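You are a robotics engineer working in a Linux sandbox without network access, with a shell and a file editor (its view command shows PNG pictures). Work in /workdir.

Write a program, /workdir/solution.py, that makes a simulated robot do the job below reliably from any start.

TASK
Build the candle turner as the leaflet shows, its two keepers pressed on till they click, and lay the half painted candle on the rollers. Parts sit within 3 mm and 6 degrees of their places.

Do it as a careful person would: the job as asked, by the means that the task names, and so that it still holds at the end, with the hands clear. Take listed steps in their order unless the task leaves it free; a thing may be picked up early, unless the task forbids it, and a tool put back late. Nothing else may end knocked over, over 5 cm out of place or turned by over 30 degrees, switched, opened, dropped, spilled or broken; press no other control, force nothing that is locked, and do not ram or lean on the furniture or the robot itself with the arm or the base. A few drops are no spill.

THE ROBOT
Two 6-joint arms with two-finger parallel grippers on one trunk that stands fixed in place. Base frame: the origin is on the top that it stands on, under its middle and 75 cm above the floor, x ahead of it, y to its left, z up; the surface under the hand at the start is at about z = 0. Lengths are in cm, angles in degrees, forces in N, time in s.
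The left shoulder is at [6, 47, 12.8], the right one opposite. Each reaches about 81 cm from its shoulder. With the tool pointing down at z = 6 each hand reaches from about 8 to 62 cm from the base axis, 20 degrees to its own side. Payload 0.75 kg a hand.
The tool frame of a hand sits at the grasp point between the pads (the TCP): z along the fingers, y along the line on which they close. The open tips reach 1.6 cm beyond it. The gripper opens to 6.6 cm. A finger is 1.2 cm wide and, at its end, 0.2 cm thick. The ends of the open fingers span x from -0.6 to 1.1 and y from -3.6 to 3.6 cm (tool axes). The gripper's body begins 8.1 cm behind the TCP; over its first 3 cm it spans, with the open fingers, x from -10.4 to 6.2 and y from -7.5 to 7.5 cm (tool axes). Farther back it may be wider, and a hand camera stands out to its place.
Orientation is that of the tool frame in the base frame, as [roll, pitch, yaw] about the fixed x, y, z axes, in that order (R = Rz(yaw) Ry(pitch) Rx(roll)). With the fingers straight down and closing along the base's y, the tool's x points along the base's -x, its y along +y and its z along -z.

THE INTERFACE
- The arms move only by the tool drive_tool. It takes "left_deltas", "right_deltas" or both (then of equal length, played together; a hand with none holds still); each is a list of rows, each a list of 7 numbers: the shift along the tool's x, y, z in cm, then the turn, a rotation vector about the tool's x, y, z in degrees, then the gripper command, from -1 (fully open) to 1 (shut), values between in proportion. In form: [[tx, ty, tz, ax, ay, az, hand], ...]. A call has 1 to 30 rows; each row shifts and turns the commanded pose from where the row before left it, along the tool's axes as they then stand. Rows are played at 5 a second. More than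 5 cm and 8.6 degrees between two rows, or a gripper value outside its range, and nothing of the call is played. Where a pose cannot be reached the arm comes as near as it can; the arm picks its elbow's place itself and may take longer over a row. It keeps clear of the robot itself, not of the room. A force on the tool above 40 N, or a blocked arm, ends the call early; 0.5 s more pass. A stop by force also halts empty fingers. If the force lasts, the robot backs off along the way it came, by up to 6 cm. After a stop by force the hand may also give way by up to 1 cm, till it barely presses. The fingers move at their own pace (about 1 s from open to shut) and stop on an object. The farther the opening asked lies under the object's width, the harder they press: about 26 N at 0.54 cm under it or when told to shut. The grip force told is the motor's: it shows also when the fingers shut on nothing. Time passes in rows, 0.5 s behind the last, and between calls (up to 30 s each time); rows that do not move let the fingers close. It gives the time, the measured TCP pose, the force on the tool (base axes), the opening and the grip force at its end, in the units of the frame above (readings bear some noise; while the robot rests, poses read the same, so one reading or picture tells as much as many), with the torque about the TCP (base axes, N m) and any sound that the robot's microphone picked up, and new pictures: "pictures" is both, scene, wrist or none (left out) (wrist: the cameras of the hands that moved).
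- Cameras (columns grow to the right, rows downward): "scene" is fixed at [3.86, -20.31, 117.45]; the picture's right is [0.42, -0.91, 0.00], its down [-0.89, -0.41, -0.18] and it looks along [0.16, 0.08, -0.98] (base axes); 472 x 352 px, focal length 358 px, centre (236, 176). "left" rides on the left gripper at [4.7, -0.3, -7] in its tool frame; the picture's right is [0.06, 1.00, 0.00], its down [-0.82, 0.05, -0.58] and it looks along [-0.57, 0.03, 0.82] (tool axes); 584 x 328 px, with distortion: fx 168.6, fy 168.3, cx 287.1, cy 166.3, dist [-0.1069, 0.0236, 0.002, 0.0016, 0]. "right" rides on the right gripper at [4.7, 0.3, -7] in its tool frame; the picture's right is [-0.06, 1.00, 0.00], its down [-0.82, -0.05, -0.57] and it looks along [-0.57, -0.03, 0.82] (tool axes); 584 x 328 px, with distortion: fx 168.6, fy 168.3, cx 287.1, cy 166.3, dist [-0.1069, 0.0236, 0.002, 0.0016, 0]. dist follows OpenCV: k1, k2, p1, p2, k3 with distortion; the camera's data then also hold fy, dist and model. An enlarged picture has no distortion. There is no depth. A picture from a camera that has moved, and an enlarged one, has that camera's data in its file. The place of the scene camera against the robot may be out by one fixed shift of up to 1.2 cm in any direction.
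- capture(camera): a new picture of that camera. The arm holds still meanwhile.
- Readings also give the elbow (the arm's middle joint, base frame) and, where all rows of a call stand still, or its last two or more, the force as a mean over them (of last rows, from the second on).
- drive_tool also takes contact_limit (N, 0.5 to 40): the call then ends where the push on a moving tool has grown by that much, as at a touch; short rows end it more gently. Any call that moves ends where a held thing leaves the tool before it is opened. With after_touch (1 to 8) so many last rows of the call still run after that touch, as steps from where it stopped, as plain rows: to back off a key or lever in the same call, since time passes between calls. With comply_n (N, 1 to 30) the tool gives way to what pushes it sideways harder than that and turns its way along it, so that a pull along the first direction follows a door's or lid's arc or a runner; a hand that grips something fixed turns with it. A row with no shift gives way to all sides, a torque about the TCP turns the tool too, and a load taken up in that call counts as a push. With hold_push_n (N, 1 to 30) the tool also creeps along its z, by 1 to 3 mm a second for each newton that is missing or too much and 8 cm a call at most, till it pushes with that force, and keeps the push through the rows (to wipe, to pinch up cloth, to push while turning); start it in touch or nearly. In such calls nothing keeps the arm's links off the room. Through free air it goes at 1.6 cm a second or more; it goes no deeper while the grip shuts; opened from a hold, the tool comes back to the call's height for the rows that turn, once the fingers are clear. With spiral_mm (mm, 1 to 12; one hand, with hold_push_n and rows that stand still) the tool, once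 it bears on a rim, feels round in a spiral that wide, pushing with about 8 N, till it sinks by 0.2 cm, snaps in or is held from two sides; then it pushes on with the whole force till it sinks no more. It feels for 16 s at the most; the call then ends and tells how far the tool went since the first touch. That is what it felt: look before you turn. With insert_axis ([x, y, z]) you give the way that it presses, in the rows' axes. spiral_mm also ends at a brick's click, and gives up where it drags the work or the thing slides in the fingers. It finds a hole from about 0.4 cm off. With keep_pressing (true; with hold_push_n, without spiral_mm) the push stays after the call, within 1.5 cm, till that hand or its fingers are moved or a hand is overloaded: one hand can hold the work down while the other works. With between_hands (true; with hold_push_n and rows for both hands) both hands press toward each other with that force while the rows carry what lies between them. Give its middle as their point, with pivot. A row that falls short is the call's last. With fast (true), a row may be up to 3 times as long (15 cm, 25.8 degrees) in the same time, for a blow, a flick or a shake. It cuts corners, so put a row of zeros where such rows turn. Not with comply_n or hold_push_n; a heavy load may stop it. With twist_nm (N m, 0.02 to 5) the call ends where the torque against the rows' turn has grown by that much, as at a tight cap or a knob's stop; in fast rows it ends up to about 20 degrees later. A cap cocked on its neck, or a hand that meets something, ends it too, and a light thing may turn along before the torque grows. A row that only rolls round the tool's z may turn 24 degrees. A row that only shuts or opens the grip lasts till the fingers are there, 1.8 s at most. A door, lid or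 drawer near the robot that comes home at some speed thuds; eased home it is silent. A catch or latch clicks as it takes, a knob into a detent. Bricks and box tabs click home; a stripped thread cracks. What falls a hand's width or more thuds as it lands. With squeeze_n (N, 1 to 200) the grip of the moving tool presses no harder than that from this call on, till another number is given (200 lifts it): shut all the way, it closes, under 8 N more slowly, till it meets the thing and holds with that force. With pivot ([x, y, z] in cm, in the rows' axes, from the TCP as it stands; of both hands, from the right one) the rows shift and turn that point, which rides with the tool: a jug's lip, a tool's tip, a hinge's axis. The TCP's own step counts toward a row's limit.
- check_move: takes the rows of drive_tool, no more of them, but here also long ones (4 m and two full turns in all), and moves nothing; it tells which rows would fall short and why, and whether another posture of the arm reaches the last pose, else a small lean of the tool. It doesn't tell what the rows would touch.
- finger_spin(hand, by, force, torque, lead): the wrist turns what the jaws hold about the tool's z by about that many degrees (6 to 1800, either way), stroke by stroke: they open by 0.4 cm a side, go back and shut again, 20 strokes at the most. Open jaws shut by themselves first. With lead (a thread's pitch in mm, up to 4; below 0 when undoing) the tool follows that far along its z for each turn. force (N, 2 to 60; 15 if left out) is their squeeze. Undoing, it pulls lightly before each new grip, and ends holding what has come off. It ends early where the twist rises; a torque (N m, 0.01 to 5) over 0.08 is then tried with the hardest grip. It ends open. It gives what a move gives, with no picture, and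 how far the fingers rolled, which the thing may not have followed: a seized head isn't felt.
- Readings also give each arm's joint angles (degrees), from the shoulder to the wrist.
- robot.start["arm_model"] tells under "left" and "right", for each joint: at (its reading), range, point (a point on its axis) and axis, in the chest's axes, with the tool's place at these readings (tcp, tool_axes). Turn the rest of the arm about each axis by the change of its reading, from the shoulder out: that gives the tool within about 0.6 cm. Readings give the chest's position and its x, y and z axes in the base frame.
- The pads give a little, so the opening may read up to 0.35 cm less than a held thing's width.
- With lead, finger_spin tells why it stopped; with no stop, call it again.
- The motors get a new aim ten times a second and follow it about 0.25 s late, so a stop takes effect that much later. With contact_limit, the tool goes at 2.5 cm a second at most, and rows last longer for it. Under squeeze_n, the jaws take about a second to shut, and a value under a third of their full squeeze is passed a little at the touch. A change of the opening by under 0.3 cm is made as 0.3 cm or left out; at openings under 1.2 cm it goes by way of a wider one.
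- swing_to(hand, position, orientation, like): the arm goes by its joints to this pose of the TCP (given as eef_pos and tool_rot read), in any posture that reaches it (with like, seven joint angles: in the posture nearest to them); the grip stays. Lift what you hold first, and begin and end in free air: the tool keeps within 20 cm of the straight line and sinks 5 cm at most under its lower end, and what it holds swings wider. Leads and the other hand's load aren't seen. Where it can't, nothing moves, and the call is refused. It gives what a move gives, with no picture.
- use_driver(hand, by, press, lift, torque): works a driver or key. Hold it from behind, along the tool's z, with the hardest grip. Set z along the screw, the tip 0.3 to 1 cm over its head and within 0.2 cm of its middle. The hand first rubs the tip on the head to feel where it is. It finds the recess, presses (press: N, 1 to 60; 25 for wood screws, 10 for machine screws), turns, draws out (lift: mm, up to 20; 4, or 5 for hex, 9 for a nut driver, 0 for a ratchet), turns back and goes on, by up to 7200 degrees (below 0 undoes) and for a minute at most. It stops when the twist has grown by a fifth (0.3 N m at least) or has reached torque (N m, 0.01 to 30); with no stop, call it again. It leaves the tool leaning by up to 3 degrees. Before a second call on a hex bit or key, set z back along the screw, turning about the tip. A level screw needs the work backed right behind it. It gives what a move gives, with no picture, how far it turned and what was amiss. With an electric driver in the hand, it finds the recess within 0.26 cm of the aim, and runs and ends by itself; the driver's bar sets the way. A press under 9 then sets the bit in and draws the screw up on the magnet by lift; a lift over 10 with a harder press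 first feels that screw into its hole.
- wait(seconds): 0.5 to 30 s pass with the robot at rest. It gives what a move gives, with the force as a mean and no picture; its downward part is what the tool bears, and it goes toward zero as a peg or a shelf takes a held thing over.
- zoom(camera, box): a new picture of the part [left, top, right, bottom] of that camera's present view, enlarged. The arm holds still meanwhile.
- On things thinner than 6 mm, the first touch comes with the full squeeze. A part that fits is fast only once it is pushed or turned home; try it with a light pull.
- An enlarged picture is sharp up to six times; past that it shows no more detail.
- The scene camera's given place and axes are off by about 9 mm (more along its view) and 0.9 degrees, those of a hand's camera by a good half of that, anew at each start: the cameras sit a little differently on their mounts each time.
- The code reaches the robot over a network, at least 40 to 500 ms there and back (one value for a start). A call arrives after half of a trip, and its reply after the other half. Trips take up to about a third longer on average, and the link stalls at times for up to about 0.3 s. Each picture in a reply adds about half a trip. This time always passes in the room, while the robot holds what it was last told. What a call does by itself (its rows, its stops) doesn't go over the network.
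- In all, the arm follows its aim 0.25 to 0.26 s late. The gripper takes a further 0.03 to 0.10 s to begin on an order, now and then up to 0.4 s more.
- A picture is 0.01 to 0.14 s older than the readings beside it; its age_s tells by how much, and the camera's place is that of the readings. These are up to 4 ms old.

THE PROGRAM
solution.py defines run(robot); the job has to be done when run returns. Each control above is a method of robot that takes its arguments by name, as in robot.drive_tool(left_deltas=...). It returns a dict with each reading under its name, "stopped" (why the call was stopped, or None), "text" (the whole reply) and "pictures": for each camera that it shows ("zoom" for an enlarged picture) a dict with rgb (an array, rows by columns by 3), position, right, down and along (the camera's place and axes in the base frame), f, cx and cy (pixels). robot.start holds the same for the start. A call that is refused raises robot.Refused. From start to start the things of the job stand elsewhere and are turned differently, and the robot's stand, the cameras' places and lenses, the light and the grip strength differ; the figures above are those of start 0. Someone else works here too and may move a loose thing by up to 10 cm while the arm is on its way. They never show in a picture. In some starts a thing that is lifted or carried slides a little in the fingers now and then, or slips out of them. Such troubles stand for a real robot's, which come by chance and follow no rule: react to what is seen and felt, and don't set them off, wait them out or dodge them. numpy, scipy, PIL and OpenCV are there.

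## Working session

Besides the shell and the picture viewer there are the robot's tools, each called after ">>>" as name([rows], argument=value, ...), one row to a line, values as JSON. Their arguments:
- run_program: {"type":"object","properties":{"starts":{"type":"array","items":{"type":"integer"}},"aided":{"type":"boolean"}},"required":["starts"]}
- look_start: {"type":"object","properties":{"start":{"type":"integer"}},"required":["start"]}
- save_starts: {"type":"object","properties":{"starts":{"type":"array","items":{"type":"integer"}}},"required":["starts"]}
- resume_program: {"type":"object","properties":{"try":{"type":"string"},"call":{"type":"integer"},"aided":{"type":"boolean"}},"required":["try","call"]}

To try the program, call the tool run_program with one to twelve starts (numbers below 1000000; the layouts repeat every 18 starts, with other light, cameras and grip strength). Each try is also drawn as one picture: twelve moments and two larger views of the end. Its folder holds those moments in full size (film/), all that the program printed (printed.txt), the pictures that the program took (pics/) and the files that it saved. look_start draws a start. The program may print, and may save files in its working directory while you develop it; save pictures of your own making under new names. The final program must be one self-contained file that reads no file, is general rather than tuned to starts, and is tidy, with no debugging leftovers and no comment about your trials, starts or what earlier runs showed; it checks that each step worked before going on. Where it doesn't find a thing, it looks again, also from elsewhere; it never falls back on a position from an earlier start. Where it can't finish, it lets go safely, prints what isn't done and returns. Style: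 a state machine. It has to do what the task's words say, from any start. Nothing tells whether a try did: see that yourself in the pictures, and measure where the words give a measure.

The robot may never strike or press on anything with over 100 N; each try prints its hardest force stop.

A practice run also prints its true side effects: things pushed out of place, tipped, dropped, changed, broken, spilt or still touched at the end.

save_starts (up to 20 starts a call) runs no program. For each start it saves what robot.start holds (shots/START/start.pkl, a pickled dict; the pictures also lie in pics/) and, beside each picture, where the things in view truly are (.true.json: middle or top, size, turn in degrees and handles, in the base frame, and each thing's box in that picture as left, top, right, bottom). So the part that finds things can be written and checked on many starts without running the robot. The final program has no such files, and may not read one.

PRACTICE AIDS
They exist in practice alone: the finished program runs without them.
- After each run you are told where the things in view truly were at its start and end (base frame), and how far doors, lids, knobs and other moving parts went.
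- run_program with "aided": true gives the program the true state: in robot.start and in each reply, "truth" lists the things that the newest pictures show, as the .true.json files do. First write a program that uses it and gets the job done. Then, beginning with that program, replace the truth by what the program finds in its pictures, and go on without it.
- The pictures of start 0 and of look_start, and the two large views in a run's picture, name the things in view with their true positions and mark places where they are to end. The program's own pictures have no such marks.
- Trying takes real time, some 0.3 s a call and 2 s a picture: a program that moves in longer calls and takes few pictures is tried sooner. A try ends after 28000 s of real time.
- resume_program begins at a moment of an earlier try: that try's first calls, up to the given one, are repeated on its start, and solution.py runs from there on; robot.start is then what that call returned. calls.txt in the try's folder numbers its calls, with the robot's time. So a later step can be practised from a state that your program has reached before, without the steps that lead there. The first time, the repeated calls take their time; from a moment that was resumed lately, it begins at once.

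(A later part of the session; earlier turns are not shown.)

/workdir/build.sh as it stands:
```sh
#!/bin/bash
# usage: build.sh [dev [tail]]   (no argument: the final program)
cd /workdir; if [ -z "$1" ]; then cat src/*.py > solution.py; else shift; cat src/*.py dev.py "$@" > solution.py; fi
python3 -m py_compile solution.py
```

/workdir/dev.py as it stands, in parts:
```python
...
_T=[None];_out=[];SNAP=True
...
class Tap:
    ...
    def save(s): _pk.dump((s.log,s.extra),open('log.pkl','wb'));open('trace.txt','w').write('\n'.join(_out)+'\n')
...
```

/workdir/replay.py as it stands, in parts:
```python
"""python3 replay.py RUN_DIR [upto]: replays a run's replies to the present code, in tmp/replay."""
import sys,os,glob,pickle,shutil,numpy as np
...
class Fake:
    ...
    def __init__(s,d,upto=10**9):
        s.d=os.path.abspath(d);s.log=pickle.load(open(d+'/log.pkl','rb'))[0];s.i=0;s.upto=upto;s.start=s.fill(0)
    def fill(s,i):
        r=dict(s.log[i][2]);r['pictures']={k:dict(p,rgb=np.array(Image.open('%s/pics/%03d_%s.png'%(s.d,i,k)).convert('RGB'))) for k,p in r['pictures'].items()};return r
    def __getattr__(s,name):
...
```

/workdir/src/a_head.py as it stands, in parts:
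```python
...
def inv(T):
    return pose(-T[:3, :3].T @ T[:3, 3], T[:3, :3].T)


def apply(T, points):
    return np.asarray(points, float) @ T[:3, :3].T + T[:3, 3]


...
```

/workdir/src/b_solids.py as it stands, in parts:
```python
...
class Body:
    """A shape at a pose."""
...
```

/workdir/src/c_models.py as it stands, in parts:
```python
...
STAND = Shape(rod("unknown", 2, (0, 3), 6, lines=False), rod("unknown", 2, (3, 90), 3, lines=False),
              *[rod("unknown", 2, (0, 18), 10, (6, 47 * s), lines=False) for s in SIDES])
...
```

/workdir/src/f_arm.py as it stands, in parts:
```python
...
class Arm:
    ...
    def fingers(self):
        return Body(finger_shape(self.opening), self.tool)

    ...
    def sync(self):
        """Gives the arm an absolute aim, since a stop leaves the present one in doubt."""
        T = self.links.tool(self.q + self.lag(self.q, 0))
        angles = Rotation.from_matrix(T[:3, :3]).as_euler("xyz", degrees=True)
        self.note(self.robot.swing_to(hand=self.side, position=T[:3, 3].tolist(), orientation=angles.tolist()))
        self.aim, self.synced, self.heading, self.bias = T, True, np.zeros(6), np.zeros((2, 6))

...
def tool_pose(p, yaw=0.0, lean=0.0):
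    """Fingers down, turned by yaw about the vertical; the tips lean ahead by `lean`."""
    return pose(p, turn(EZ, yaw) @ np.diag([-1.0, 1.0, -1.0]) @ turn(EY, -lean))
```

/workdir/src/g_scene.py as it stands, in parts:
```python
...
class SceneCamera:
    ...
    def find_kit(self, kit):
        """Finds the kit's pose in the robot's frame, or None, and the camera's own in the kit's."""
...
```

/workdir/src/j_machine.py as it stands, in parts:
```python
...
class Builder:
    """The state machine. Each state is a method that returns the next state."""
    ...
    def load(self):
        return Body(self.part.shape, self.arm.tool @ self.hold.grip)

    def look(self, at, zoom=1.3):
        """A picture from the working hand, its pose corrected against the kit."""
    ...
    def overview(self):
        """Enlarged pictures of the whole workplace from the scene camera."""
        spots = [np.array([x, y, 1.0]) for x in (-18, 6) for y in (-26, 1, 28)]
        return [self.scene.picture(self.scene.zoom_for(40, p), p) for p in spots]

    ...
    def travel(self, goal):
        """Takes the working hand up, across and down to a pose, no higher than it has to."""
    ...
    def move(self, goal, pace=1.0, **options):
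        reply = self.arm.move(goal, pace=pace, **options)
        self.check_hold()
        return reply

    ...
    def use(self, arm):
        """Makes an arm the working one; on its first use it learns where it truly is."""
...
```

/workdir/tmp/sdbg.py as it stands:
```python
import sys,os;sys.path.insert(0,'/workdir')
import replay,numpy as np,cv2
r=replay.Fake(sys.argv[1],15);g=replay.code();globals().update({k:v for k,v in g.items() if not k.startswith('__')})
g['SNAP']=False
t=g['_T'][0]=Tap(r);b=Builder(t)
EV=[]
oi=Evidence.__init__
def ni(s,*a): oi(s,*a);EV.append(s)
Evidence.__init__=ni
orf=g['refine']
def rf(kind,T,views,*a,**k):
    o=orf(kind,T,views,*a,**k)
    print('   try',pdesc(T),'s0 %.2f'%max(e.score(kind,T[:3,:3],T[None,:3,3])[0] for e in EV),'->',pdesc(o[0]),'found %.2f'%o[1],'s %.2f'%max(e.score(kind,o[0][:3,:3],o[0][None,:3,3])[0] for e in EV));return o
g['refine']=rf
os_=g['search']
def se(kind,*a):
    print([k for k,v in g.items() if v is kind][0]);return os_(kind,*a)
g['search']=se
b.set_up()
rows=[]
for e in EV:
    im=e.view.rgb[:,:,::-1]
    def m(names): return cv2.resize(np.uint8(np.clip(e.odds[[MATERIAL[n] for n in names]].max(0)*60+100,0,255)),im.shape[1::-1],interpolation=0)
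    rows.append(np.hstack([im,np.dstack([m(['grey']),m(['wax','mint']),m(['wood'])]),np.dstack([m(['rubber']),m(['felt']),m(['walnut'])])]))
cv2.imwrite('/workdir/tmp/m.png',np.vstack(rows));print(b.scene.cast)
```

View /workdir/tmp/m.png

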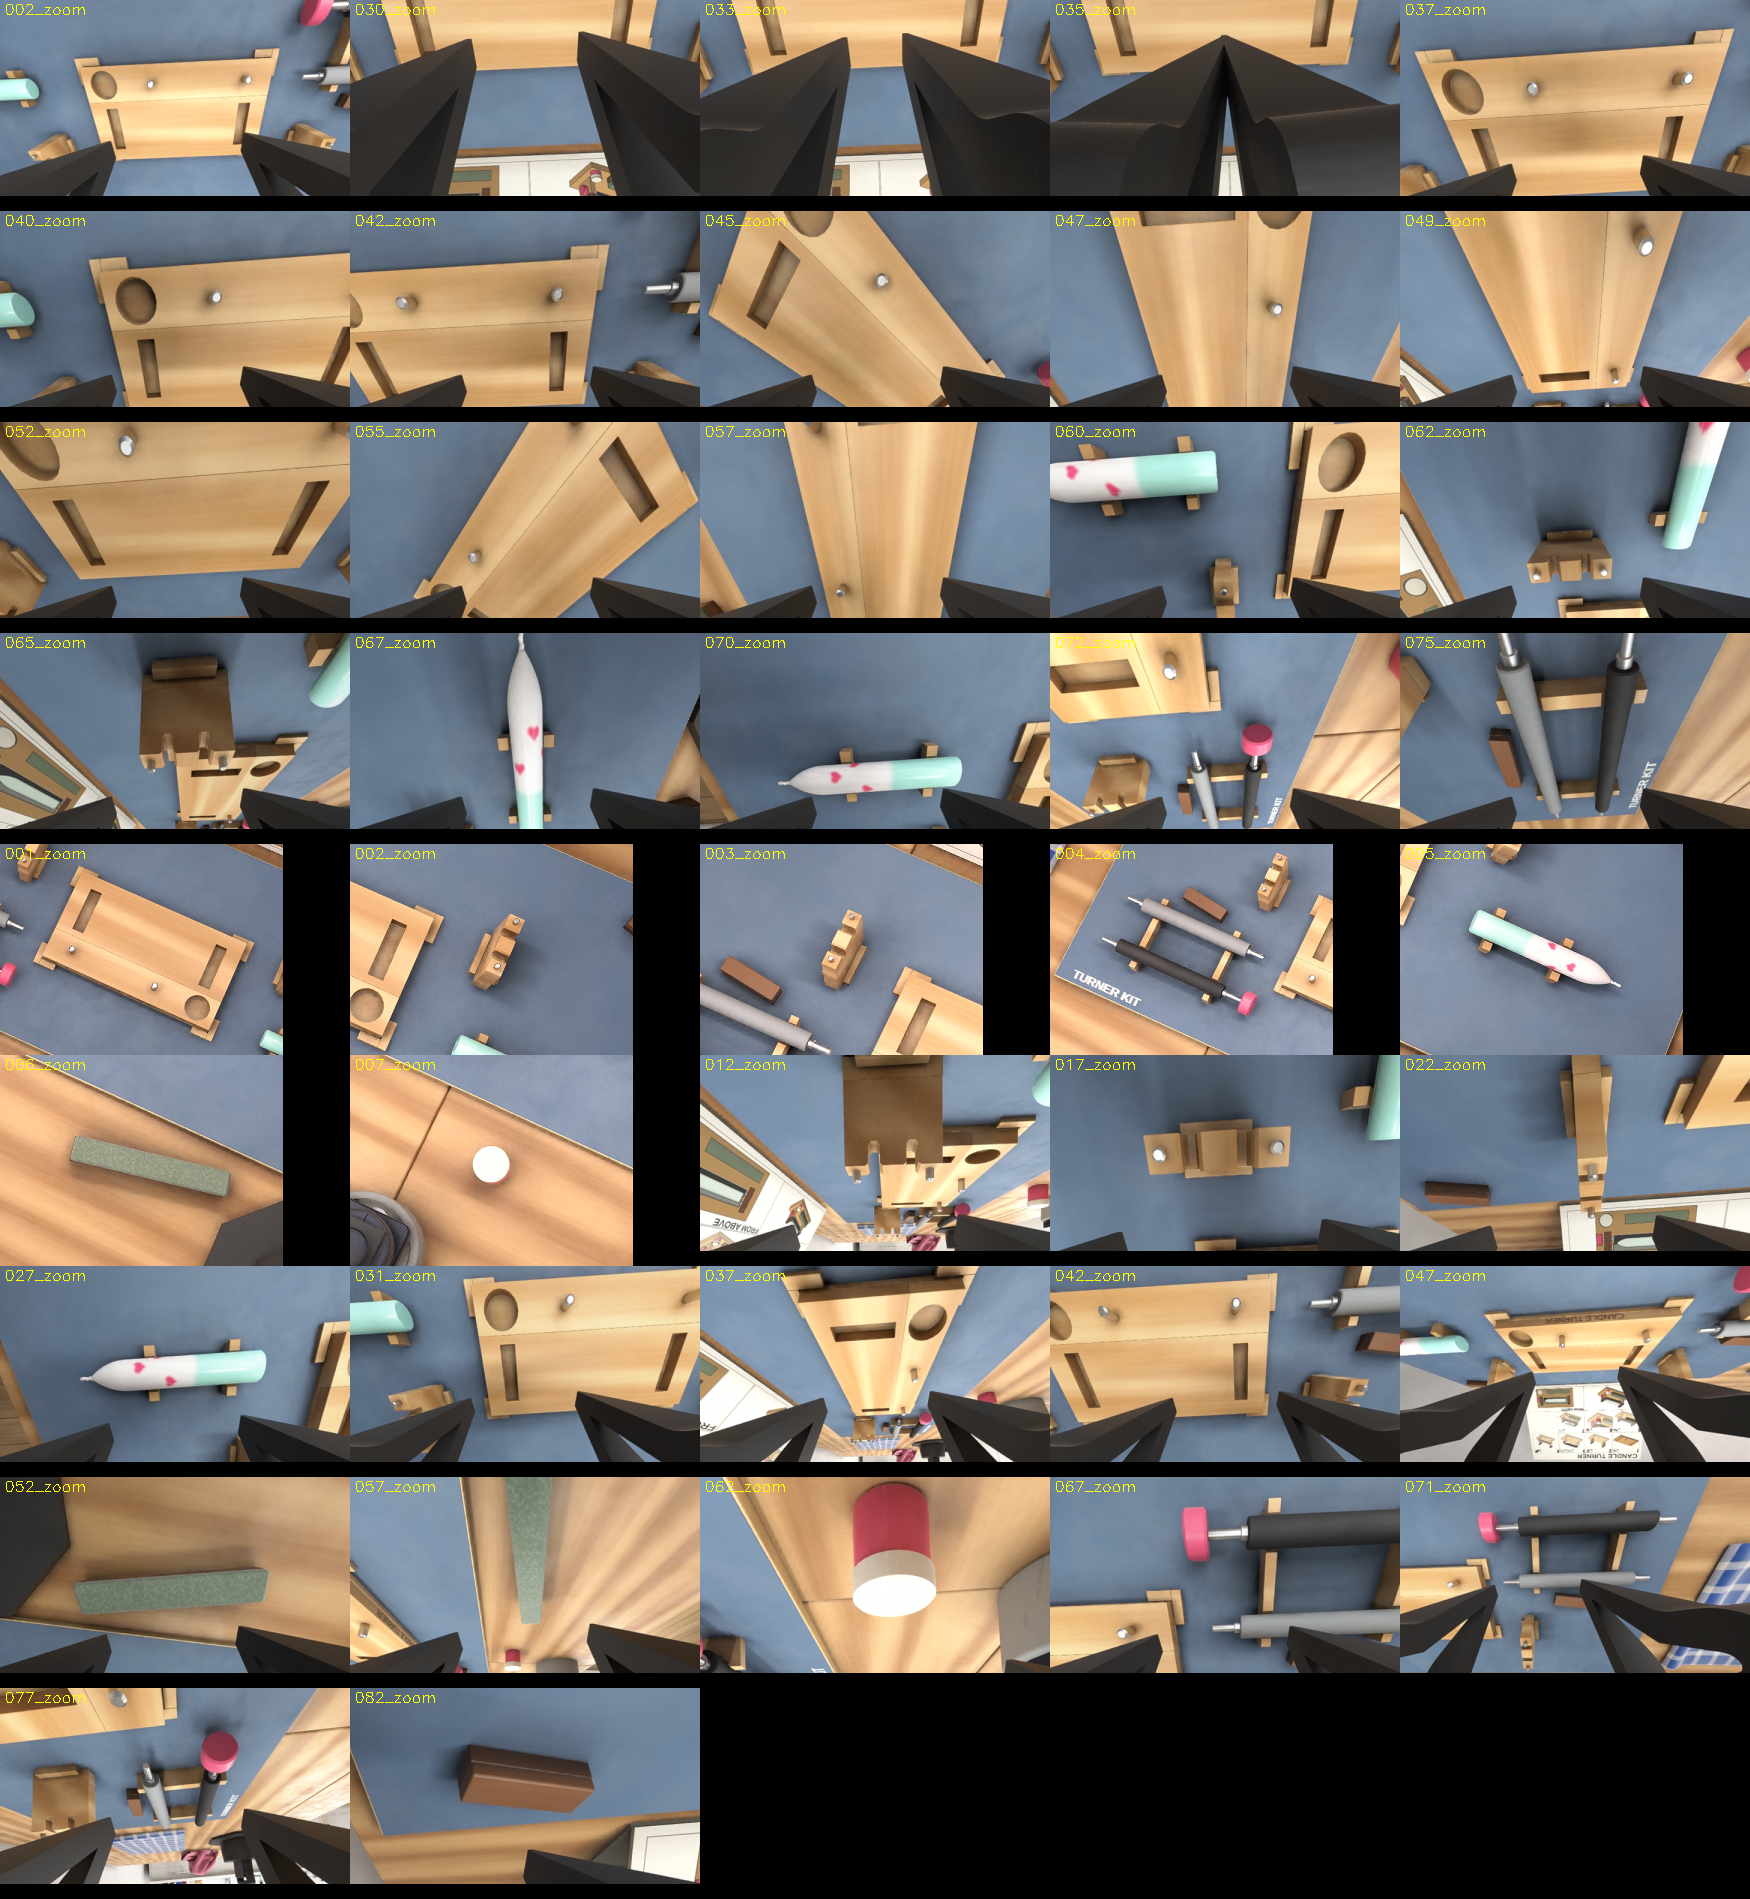

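```bash
cd /workdir; ls runs/011_start0/pics | grep png | tr '\n' ' '; echo; ls runs/010_start0/pics | grep png | tr '\n' ' '; head -20 runs/011_start0/calls.txt | cut -c1-200; df -h /workdir | tail -1; python3 - <<'E'
import pickle
log=pickle.load(open('runs/011_start0/log.pkl','rb'))[0]
print([(i,l[0]) for i,l in enumerate(log[:20])])
E
```

```text
000_left.png 000_right.png 000_scene.png 006_zoom.png 007_zoom.png 008_zoom.png 009_zoom.png 010_zoom.png 011_zoom.png 012_zoom.png 013_zoom.png 014_zoom.png 015_zoom.png 018_zoom.png 019_zoom.png 021_zoom.png 024_zoom.png 026_zoom.png 029_zoom.png 036_zoom.png 039_zoom.png 043_zoom.png 048_zoom.png 050_zoom.png 051_zoom.png 052_zoom.png 054_zoom.png 055_zoom.png 056_zoom.png 058_zoom.png 061_zoom.png 064_zoom.png 068_zoom.png 069_zoom.png 071_zoom.png 074_zoom.png 076_zoom.png 078_zoom.png 081_zoom.png 082_zoom.png 083_zoom.png 084_zoom.png 085_zoom.png 086_zoom.png 088_zoom.png 091_zoom.png 093_zoom.png 097_zoom.png 100_zoom.png 102_zoom.png 103_zoom.png 104_zoom.png 105_zoom.png 106_zoom.png 107_zoom.png 110_zoom.png 112_zoom.png 114_zoom.png 118_zoom.png 120_zoom.png 123_zoom.png 124_zoom.png 125_zoom.png 126_zoom.png 127_zoom.png 128_zoom.png 130_zoom.png 132_zoom.png 135_zoom.png 138_zoom.png 141_zoom.png 143_zoom.png 144_zoom.png 145_zoom.png 146_zoom.png 147_zoom.png 148_zoom.png 151_zoom.png 153_zoom.png 155_zoom.png 159_zoom.png 161_zoom.png 164_zoom.png 165_zoom.png 166_zoom.png 167_zoom.png 168_zoom.png 169_zoom.png 171_zoom.png 173_zoom.png 176_zoom.png 179_zoom.png 181_zoom.png 184_zoom.png 185_zoom.png 186_zoom.png 187_zoom.png 188_zoom.png 189_zoom.png 191_zoom.png 193_zoom.png 195_zoom.png 199_zoom.png 201_zoom.png 203_zoom.png 204_zoom.png 205_zoom.png 206_zoom.png 207_zoom.png 208_zoom.png 211_zoom.png 213_zoom.png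 215_zoom.png 218_zoom.png 221_zoom.png 
000_left.png 000_right.png 000_scene.png 006_zoom.png 007_zoom.png 008_zoom.png 009_zoom.png 010_zoom.png 011_zoom.png 012_zoom.png 013_zoom.png 014_zoom.png 015_zoom.png 1 0.9 s swing_to
2 3.3 s drive_tool
3 4.3 s swing_to
4 6.1 s drive_tool
5 6.3 s zoom
6 6.9 s zoom
7 7.3 s zoom
8 7.6 s zoom
9 8.1 s zoom
10 8.5 s zoom
11 8.9 s zoom
12 9.3 s zoom
13 9.7 s zoom
14 10.0 s zoom
15 33.2 s drive_tool
16 33.5 s zoom
17 33.9 s zoom
18 36.8 s drive_tool
19 37.0 s zoom
20 40.4 s drive_tool
/dev/vda        252G  1.7G   80G   2% /
[(0, 'start'), (1, 'swing_to'), (2, 'drive_tool'), (3, 'swing_to'), (4, 'drive_tool'), (5, 'zoom'), (6, 'zoom'), (7, 'zoom'), (8, 'zoom'), (9, 'zoom'), (10, 'zoom'), (11, 'zoom'), (12, 'zoom'), (13, 'zoom'), (14, 'zoom'), (15, 'drive_tool'), (16, 'zoom'), (17, 'zoom'), (18, 'drive_tool'), (19, 'zoom')]
```

```bash
cd /workdir; python3 - <<'E'
s=open('replay.py').read()
s=s.replace("s.upto=upto;s.start=s.fill(0)","s.upto=upto;s.files=dict(zip([i for i,l in enumerate(s.log) if l[0]=='zoom'],sorted(glob.glob(s.d+'/pics/*_zoom.png'),key=lambda f:int(os.path.basename(f).split('_')[0]))));s.start=s.fill(0)")
s=s.replace("Image.open('%s/pics/%03d_%s.png'%(s.d,i,k))","Image.open(s.files[i] if i else '%s/pics/000_%s.png'%(s.d,k))")
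open('replay.py','w').write(s)
E
rm tmp/m.png; python3 tmp/sdbg.py runs/011_start0
```

```text
POST
   try [  5.05 -17.43   0.9 ] r[0. 0. 0.] s0 1.29 -> [  5.02 -17.57   0.9 ] r[-0. -0.  0.] found 0.70 s 1.40
   try [ 7.55 18.51  1.7 ] r[ 0.  0. 30.] s0 1.21 -> [ 5.05 20.26  2.38] r[54. 30. 35.] found 0.05 s 0.00
   try [ 4.82 17.26  1.7 ] r[ 0.  0. 15.] s0 1.00 -> [ 5.27 14.93  1.86] r[-32.  -2.   5.] found 0.13 s 0.00
   try [-0.6  25.71  0.9 ] r[ 0.  0. 90.] s0 0.59 -> [-1.03 24.88  0.9 ] r[-3. -3. 85.] found 0.18 s 0.45
   try [-21.25 -11.42   0.  ] r[ 0.  0. 90.] s0 0.43 -> [-21.34 -11.5    0.  ] r[-0. -0. 78.] found 0.12 s 0.45
POST
   try [ 7.55 18.51  1.7 ] r[ 0.  0. 30.] s0 1.21 -> [ 5.05 20.26  2.38] r[54. 30. 35.] found 0.05 s 0.00
   try [ 4.82 17.26  1.7 ] r[ 0.  0. 15.] s0 1.00 -> [ 5.27 14.93  1.86] r[-32.  -2.   5.] found 0.13 s 0.00
   try [-0.6  25.71  0.9 ] r[ 0.  0. 90.] s0 0.59 -> [-1.03 24.88  0.9 ] r[-3. -3. 85.] found 0.18 s 0.45
   try [  7.01 -17.69   1.7 ] r[  0.   0. 150.] s0 0.46 -> [  6.03 -14.72   2.22] r[ 19. -54. 154.] found 0.05 s 0.00
   try [-21.25 -11.42   0.  ] r[ 0.  0. 90.] s0 0.43 -> [-21.34 -11.5    0.  ] r[-0. -0. 78.] found 0.12 s 0.45
DRIVE_ROLLER
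   try [  1.13 -38.77   1.77] r[  0.   0. -83.] s0 1.42 -> [  0.99 -38.5    1.7 ] r[  1.  -1. -83.] found 0.13 s 1.22
   try [-10.04  23.38   2.97] r[0. 0. 0.] s0 1.52 -> [-10.02  24.5    2.95] r[-0.  0. -0.] found 0.74 s 1.64
   try [-10.03  27.89   2.97] r[  0.   0. 180.] s0 1.30 -> [-10.05  28.03   3.07] r[  0.   7. 179.] found 0.40 s 1.30
   try [  3.2  -38.63   2.1 ] r[ 0.  0. 90.] s0 1.19 -> [  3.96 -38.58   1.61] r[ 1.  0. 86.] found 0.20 s 0.69
   try [-35.79 -26.24   1.37] r[ -0.  -0. -98.] s0 1.15 -> [-35.77 -25.86   1.08] r[ -1.   1. -95.] found 0.20 s 1.06
PLAIN_ROLLER
   try [-20.99 -11.96   0.87] r[ 0.  0. 15.] s0 1.99 -> [-20.74 -12.39   0.85] r[ 1.  0. 13.] found 0.25 s 1.91
   try [ 2.34 51.8   0.87] r[ 0.  0. 90.] s0 1.57 -> [ 2.51 51.63  0.87] r[-0. -0. 92.] found 0.04 s 1.48
   try [ 7.32 51.38  0.87] r[ 0.  0. 90.] s0 1.56 -> [ 7.52 51.16  0.87] r[ 0.  0. 89.] found 0.05 s 1.40
   try [11.93 51.88  0.87] r[0. 0. 0.] s0 1.37 -> [12.07 52.64  0.88] r[-0. -0.  0.] found 0.07 s 1.51
   try [-1.67 51.94  0.87] r[0. 0. 7.] s0 1.34 -> [-1.21 51.8   0.87] r[-0. -0. 12.] found 0.08 s 0.88
KEEPER
   try [ 12.96 -30.5    0.9 ] r[ 0.  0. 75.] s0 1.99 -> [ 12.93 -30.46   0.9 ] r[-1.  0. 74.] found 0.90 s 1.92
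   try [-0.31 24.71  0.9 ] r[ 0.  0. 90.] s0 1.69 -> [-0.56 24.51  0.89] r[-0. -0. 82.] found 0.78 s 1.85
   try [-0.35 27.34  0.9 ] r[ 0.  0. 90.] s0 1.67 -> [-0.26 26.81  0.89] r[ 0. -0. 83.] found 0.34 s 1.58
   try [  5.55 -17.88   1.7 ] r[0. 0. 0.] s0 1.21 -> [  5.41 -18.34   1.61] r[-46.   1.  -3.] found 0.36 s 0.80
   try [ 5.78 17.46  1.7 ] r[ 0.  0. 15.] s0 1.04 -> [ 4.99 17.97  1.48] r[23.  1.  5.] found 0.25 s 0.66
KEEPER
   try [-0.31 24.71  0.9 ] r[ 0.  0. 90.] s0 1.69 -> [-0.56 24.51  0.89] r[-0. -0. 82.] found 0.78 s 1.85
   try [-0.35 27.34  0.9 ] r[ 0.  0. 90.] s0 1.67 -> [-0.26 26.81  0.89] r[ 0. -0. 83.] found 0.34 s 1.58
   try [  5.55 -17.88   1.7 ] r[0. 0. 0.] s0 1.21 -> [  5.41 -18.34   1.61] r[-46.   1.  -3.] found 0.36 s 0.80
   try [ 5.78 17.46  1.7 ] r[ 0.  0. 15.] s0 1.04 -> [ 4.99 17.97  1.48] r[23.  1.  5.] found 0.25 s 0.66
   try [ 8.39 18.27  1.7 ] r[ 0.  0. 30.] s0 1.02 -> [ 8.76 17.91  1.56] r[-51. -11.  25.] found 0.16 s 0.49
REST
   try [-20.92 -12.95   0.  ] r[ 0.  0. 15.] s0 1.24 -> [-21.01 -12.3   -0.  ] r[-0.  0. 11.] found 0.64 s 1.31
   try [-3.65  1.94  4.3 ] r[  0.   0. 172.] s0 0.82 -> [-5.    1.71  4.72] r[ 68.   1. 160.] found 0.04 s 0.38
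   try [-2.71  5.72  2.7 ] r[  0.   0. 165.] s0 0.77 -> [-2.79  5.79  2.7 ] r[ -0.   0. 167.] found 0.04 s 0.80
   try [-21.49  -9.99   0.  ] r[ 0.  0. 15.] s0 0.75 -> [-21.48  -9.95  -0.  ] r[-0.  0. 11.] found 0.52 s 0.79
   try [-4.38 -0.61  4.3 ] r[0. 0. 0.] s0 0.71 -> [-3.87 -0.79  3.96] r[ -9. -16.  -4.] found 0.07 s 0.75
POT
   try [-21.52   9.99   0.  ] r[0. 0. 0.] s0 1.82 -> [-21.69   9.55   0.  ] r[ 0. -0.  0.] found 0.81 s 1.78
   try [-3.92  1.51  2.7 ] r[0. 0. 0.] s0 1.77 -> [-4.15  1.49  2.7 ] r[ 0.  0. -0.] found 0.09 s 1.72
   try [-4.02 -6.16  2.7 ] r[0. 0. 0.] s0 1.58 -> [-4.64 -5.59  2.7 ] r[0. 0. 0.] found 0.26 s 1.53
   try [-21.4   -8.82   0.  ] r[0. 0. 0.] s0 1.34 -> [-21.22  -9.12   0.  ] r[ 0.  0. -0.] found 0.18 s 1.31
   try [4.67 3.13 4.31] r[ 76. -58. -58.] s0 0.96 -> [4.32 3.17 4.34] r[-64. -78.  77.] found 0.04 s 0.66
CANDLE
   try [-21.03 -12.68   1.11] r[0. 0. 7.] s0 1.41 -> [-20.86 -12.57   1.11] r[ 0.  0. 11.] found 0.00 s 1.49
   try [-2.68  4.22  3.81] r[  0.   0. 180.] s0 1.37 -> [-3.27  4.16  4.92] r[  0.   4. 174.] found 0.18 s 1.20
   try [-3.52 -0.62  5.3 ] r[0. 0. 0.] s0 1.26 -> [-3.9  -1.19  5.03] r[-10.   0.  -2.] found 0.17 s 1.12
   try [-4.7  49.87  1.11] r[ 0.  0. 37.] s0 1.25 -> [-5.08 49.74  1.1 ] r[ 0.  0. 35.] found 0.06 s 0.74
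   try [-1.58 51.54  1.11] r[ 0.  0. 82.] s0 1.22 -> [-0.67 51.4   1.11] r[ 0.  0. 83.] found 0.01 s 1.02
[0.12 0.13 0.11]
```

View /workdir/tmp/m.png

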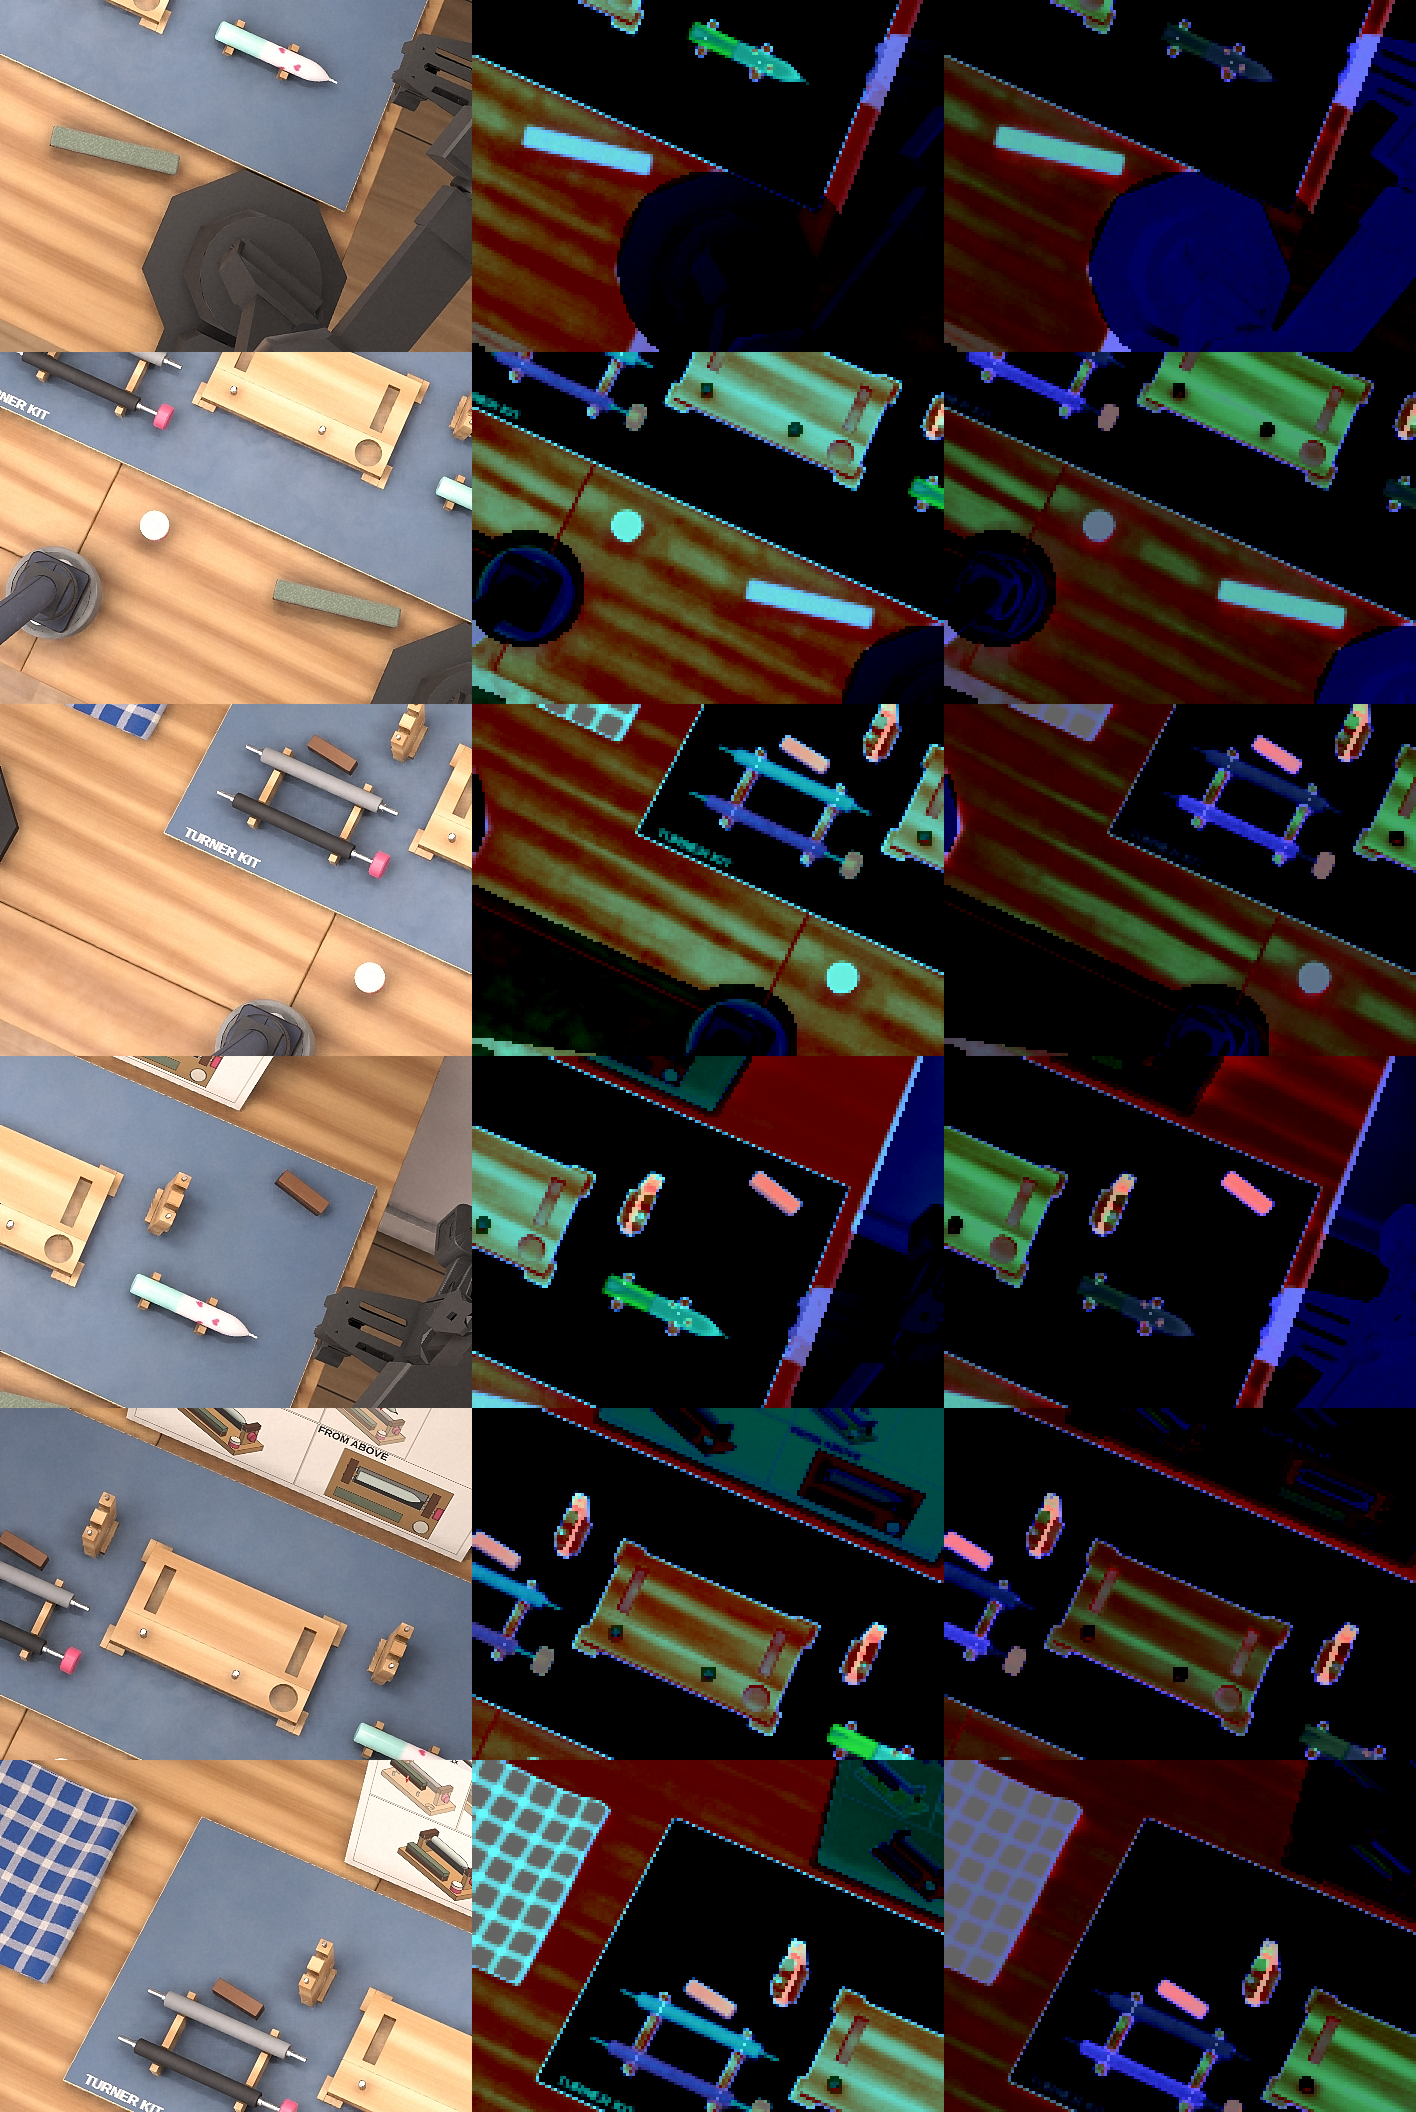

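```bash
cd /workdir; cat > exp6.py <<'E'
def run(robot):
    t=_T[0]=Tap(robot);b=Builder(t)
    def keep(v): t.extra.append((len(t.log)-1,v.T,v.cast,getattr(v,'fingers',None) and (v.fingers.T,b.arm.opening),getattr(v,'sure',True)))
    try:
        for arm in b.arms.values():
            arm.sync();arm.move(arm.park)
        kit=b.scene.find_kit(b.kit);print(kit is not None and kit[:3,3])
        b.stand=Body(STAND,inv(kit))
        for arm in b.arms.values(): arm.stand=inv(kit)
        for v in b.overview(): keep(v)
        for side,spots in(('right',[((-1,-25,14),0,5),((-18,-10,16),20,0),((-4,12,15),80,25),((8,-22,13),-30,5)]),('left',[((-4,26,14),0,10),((2,22,14),-70,20)])):
            b.use(b.arms[side])
            for s in spots:
                b.travel(tool_pose(*s));keep(b.look(apply(b.arm.tool,[2,0,8]),1.1))
    finally: t.save()
E
./build.sh dev exp6.py
```

```text
(no output)
```

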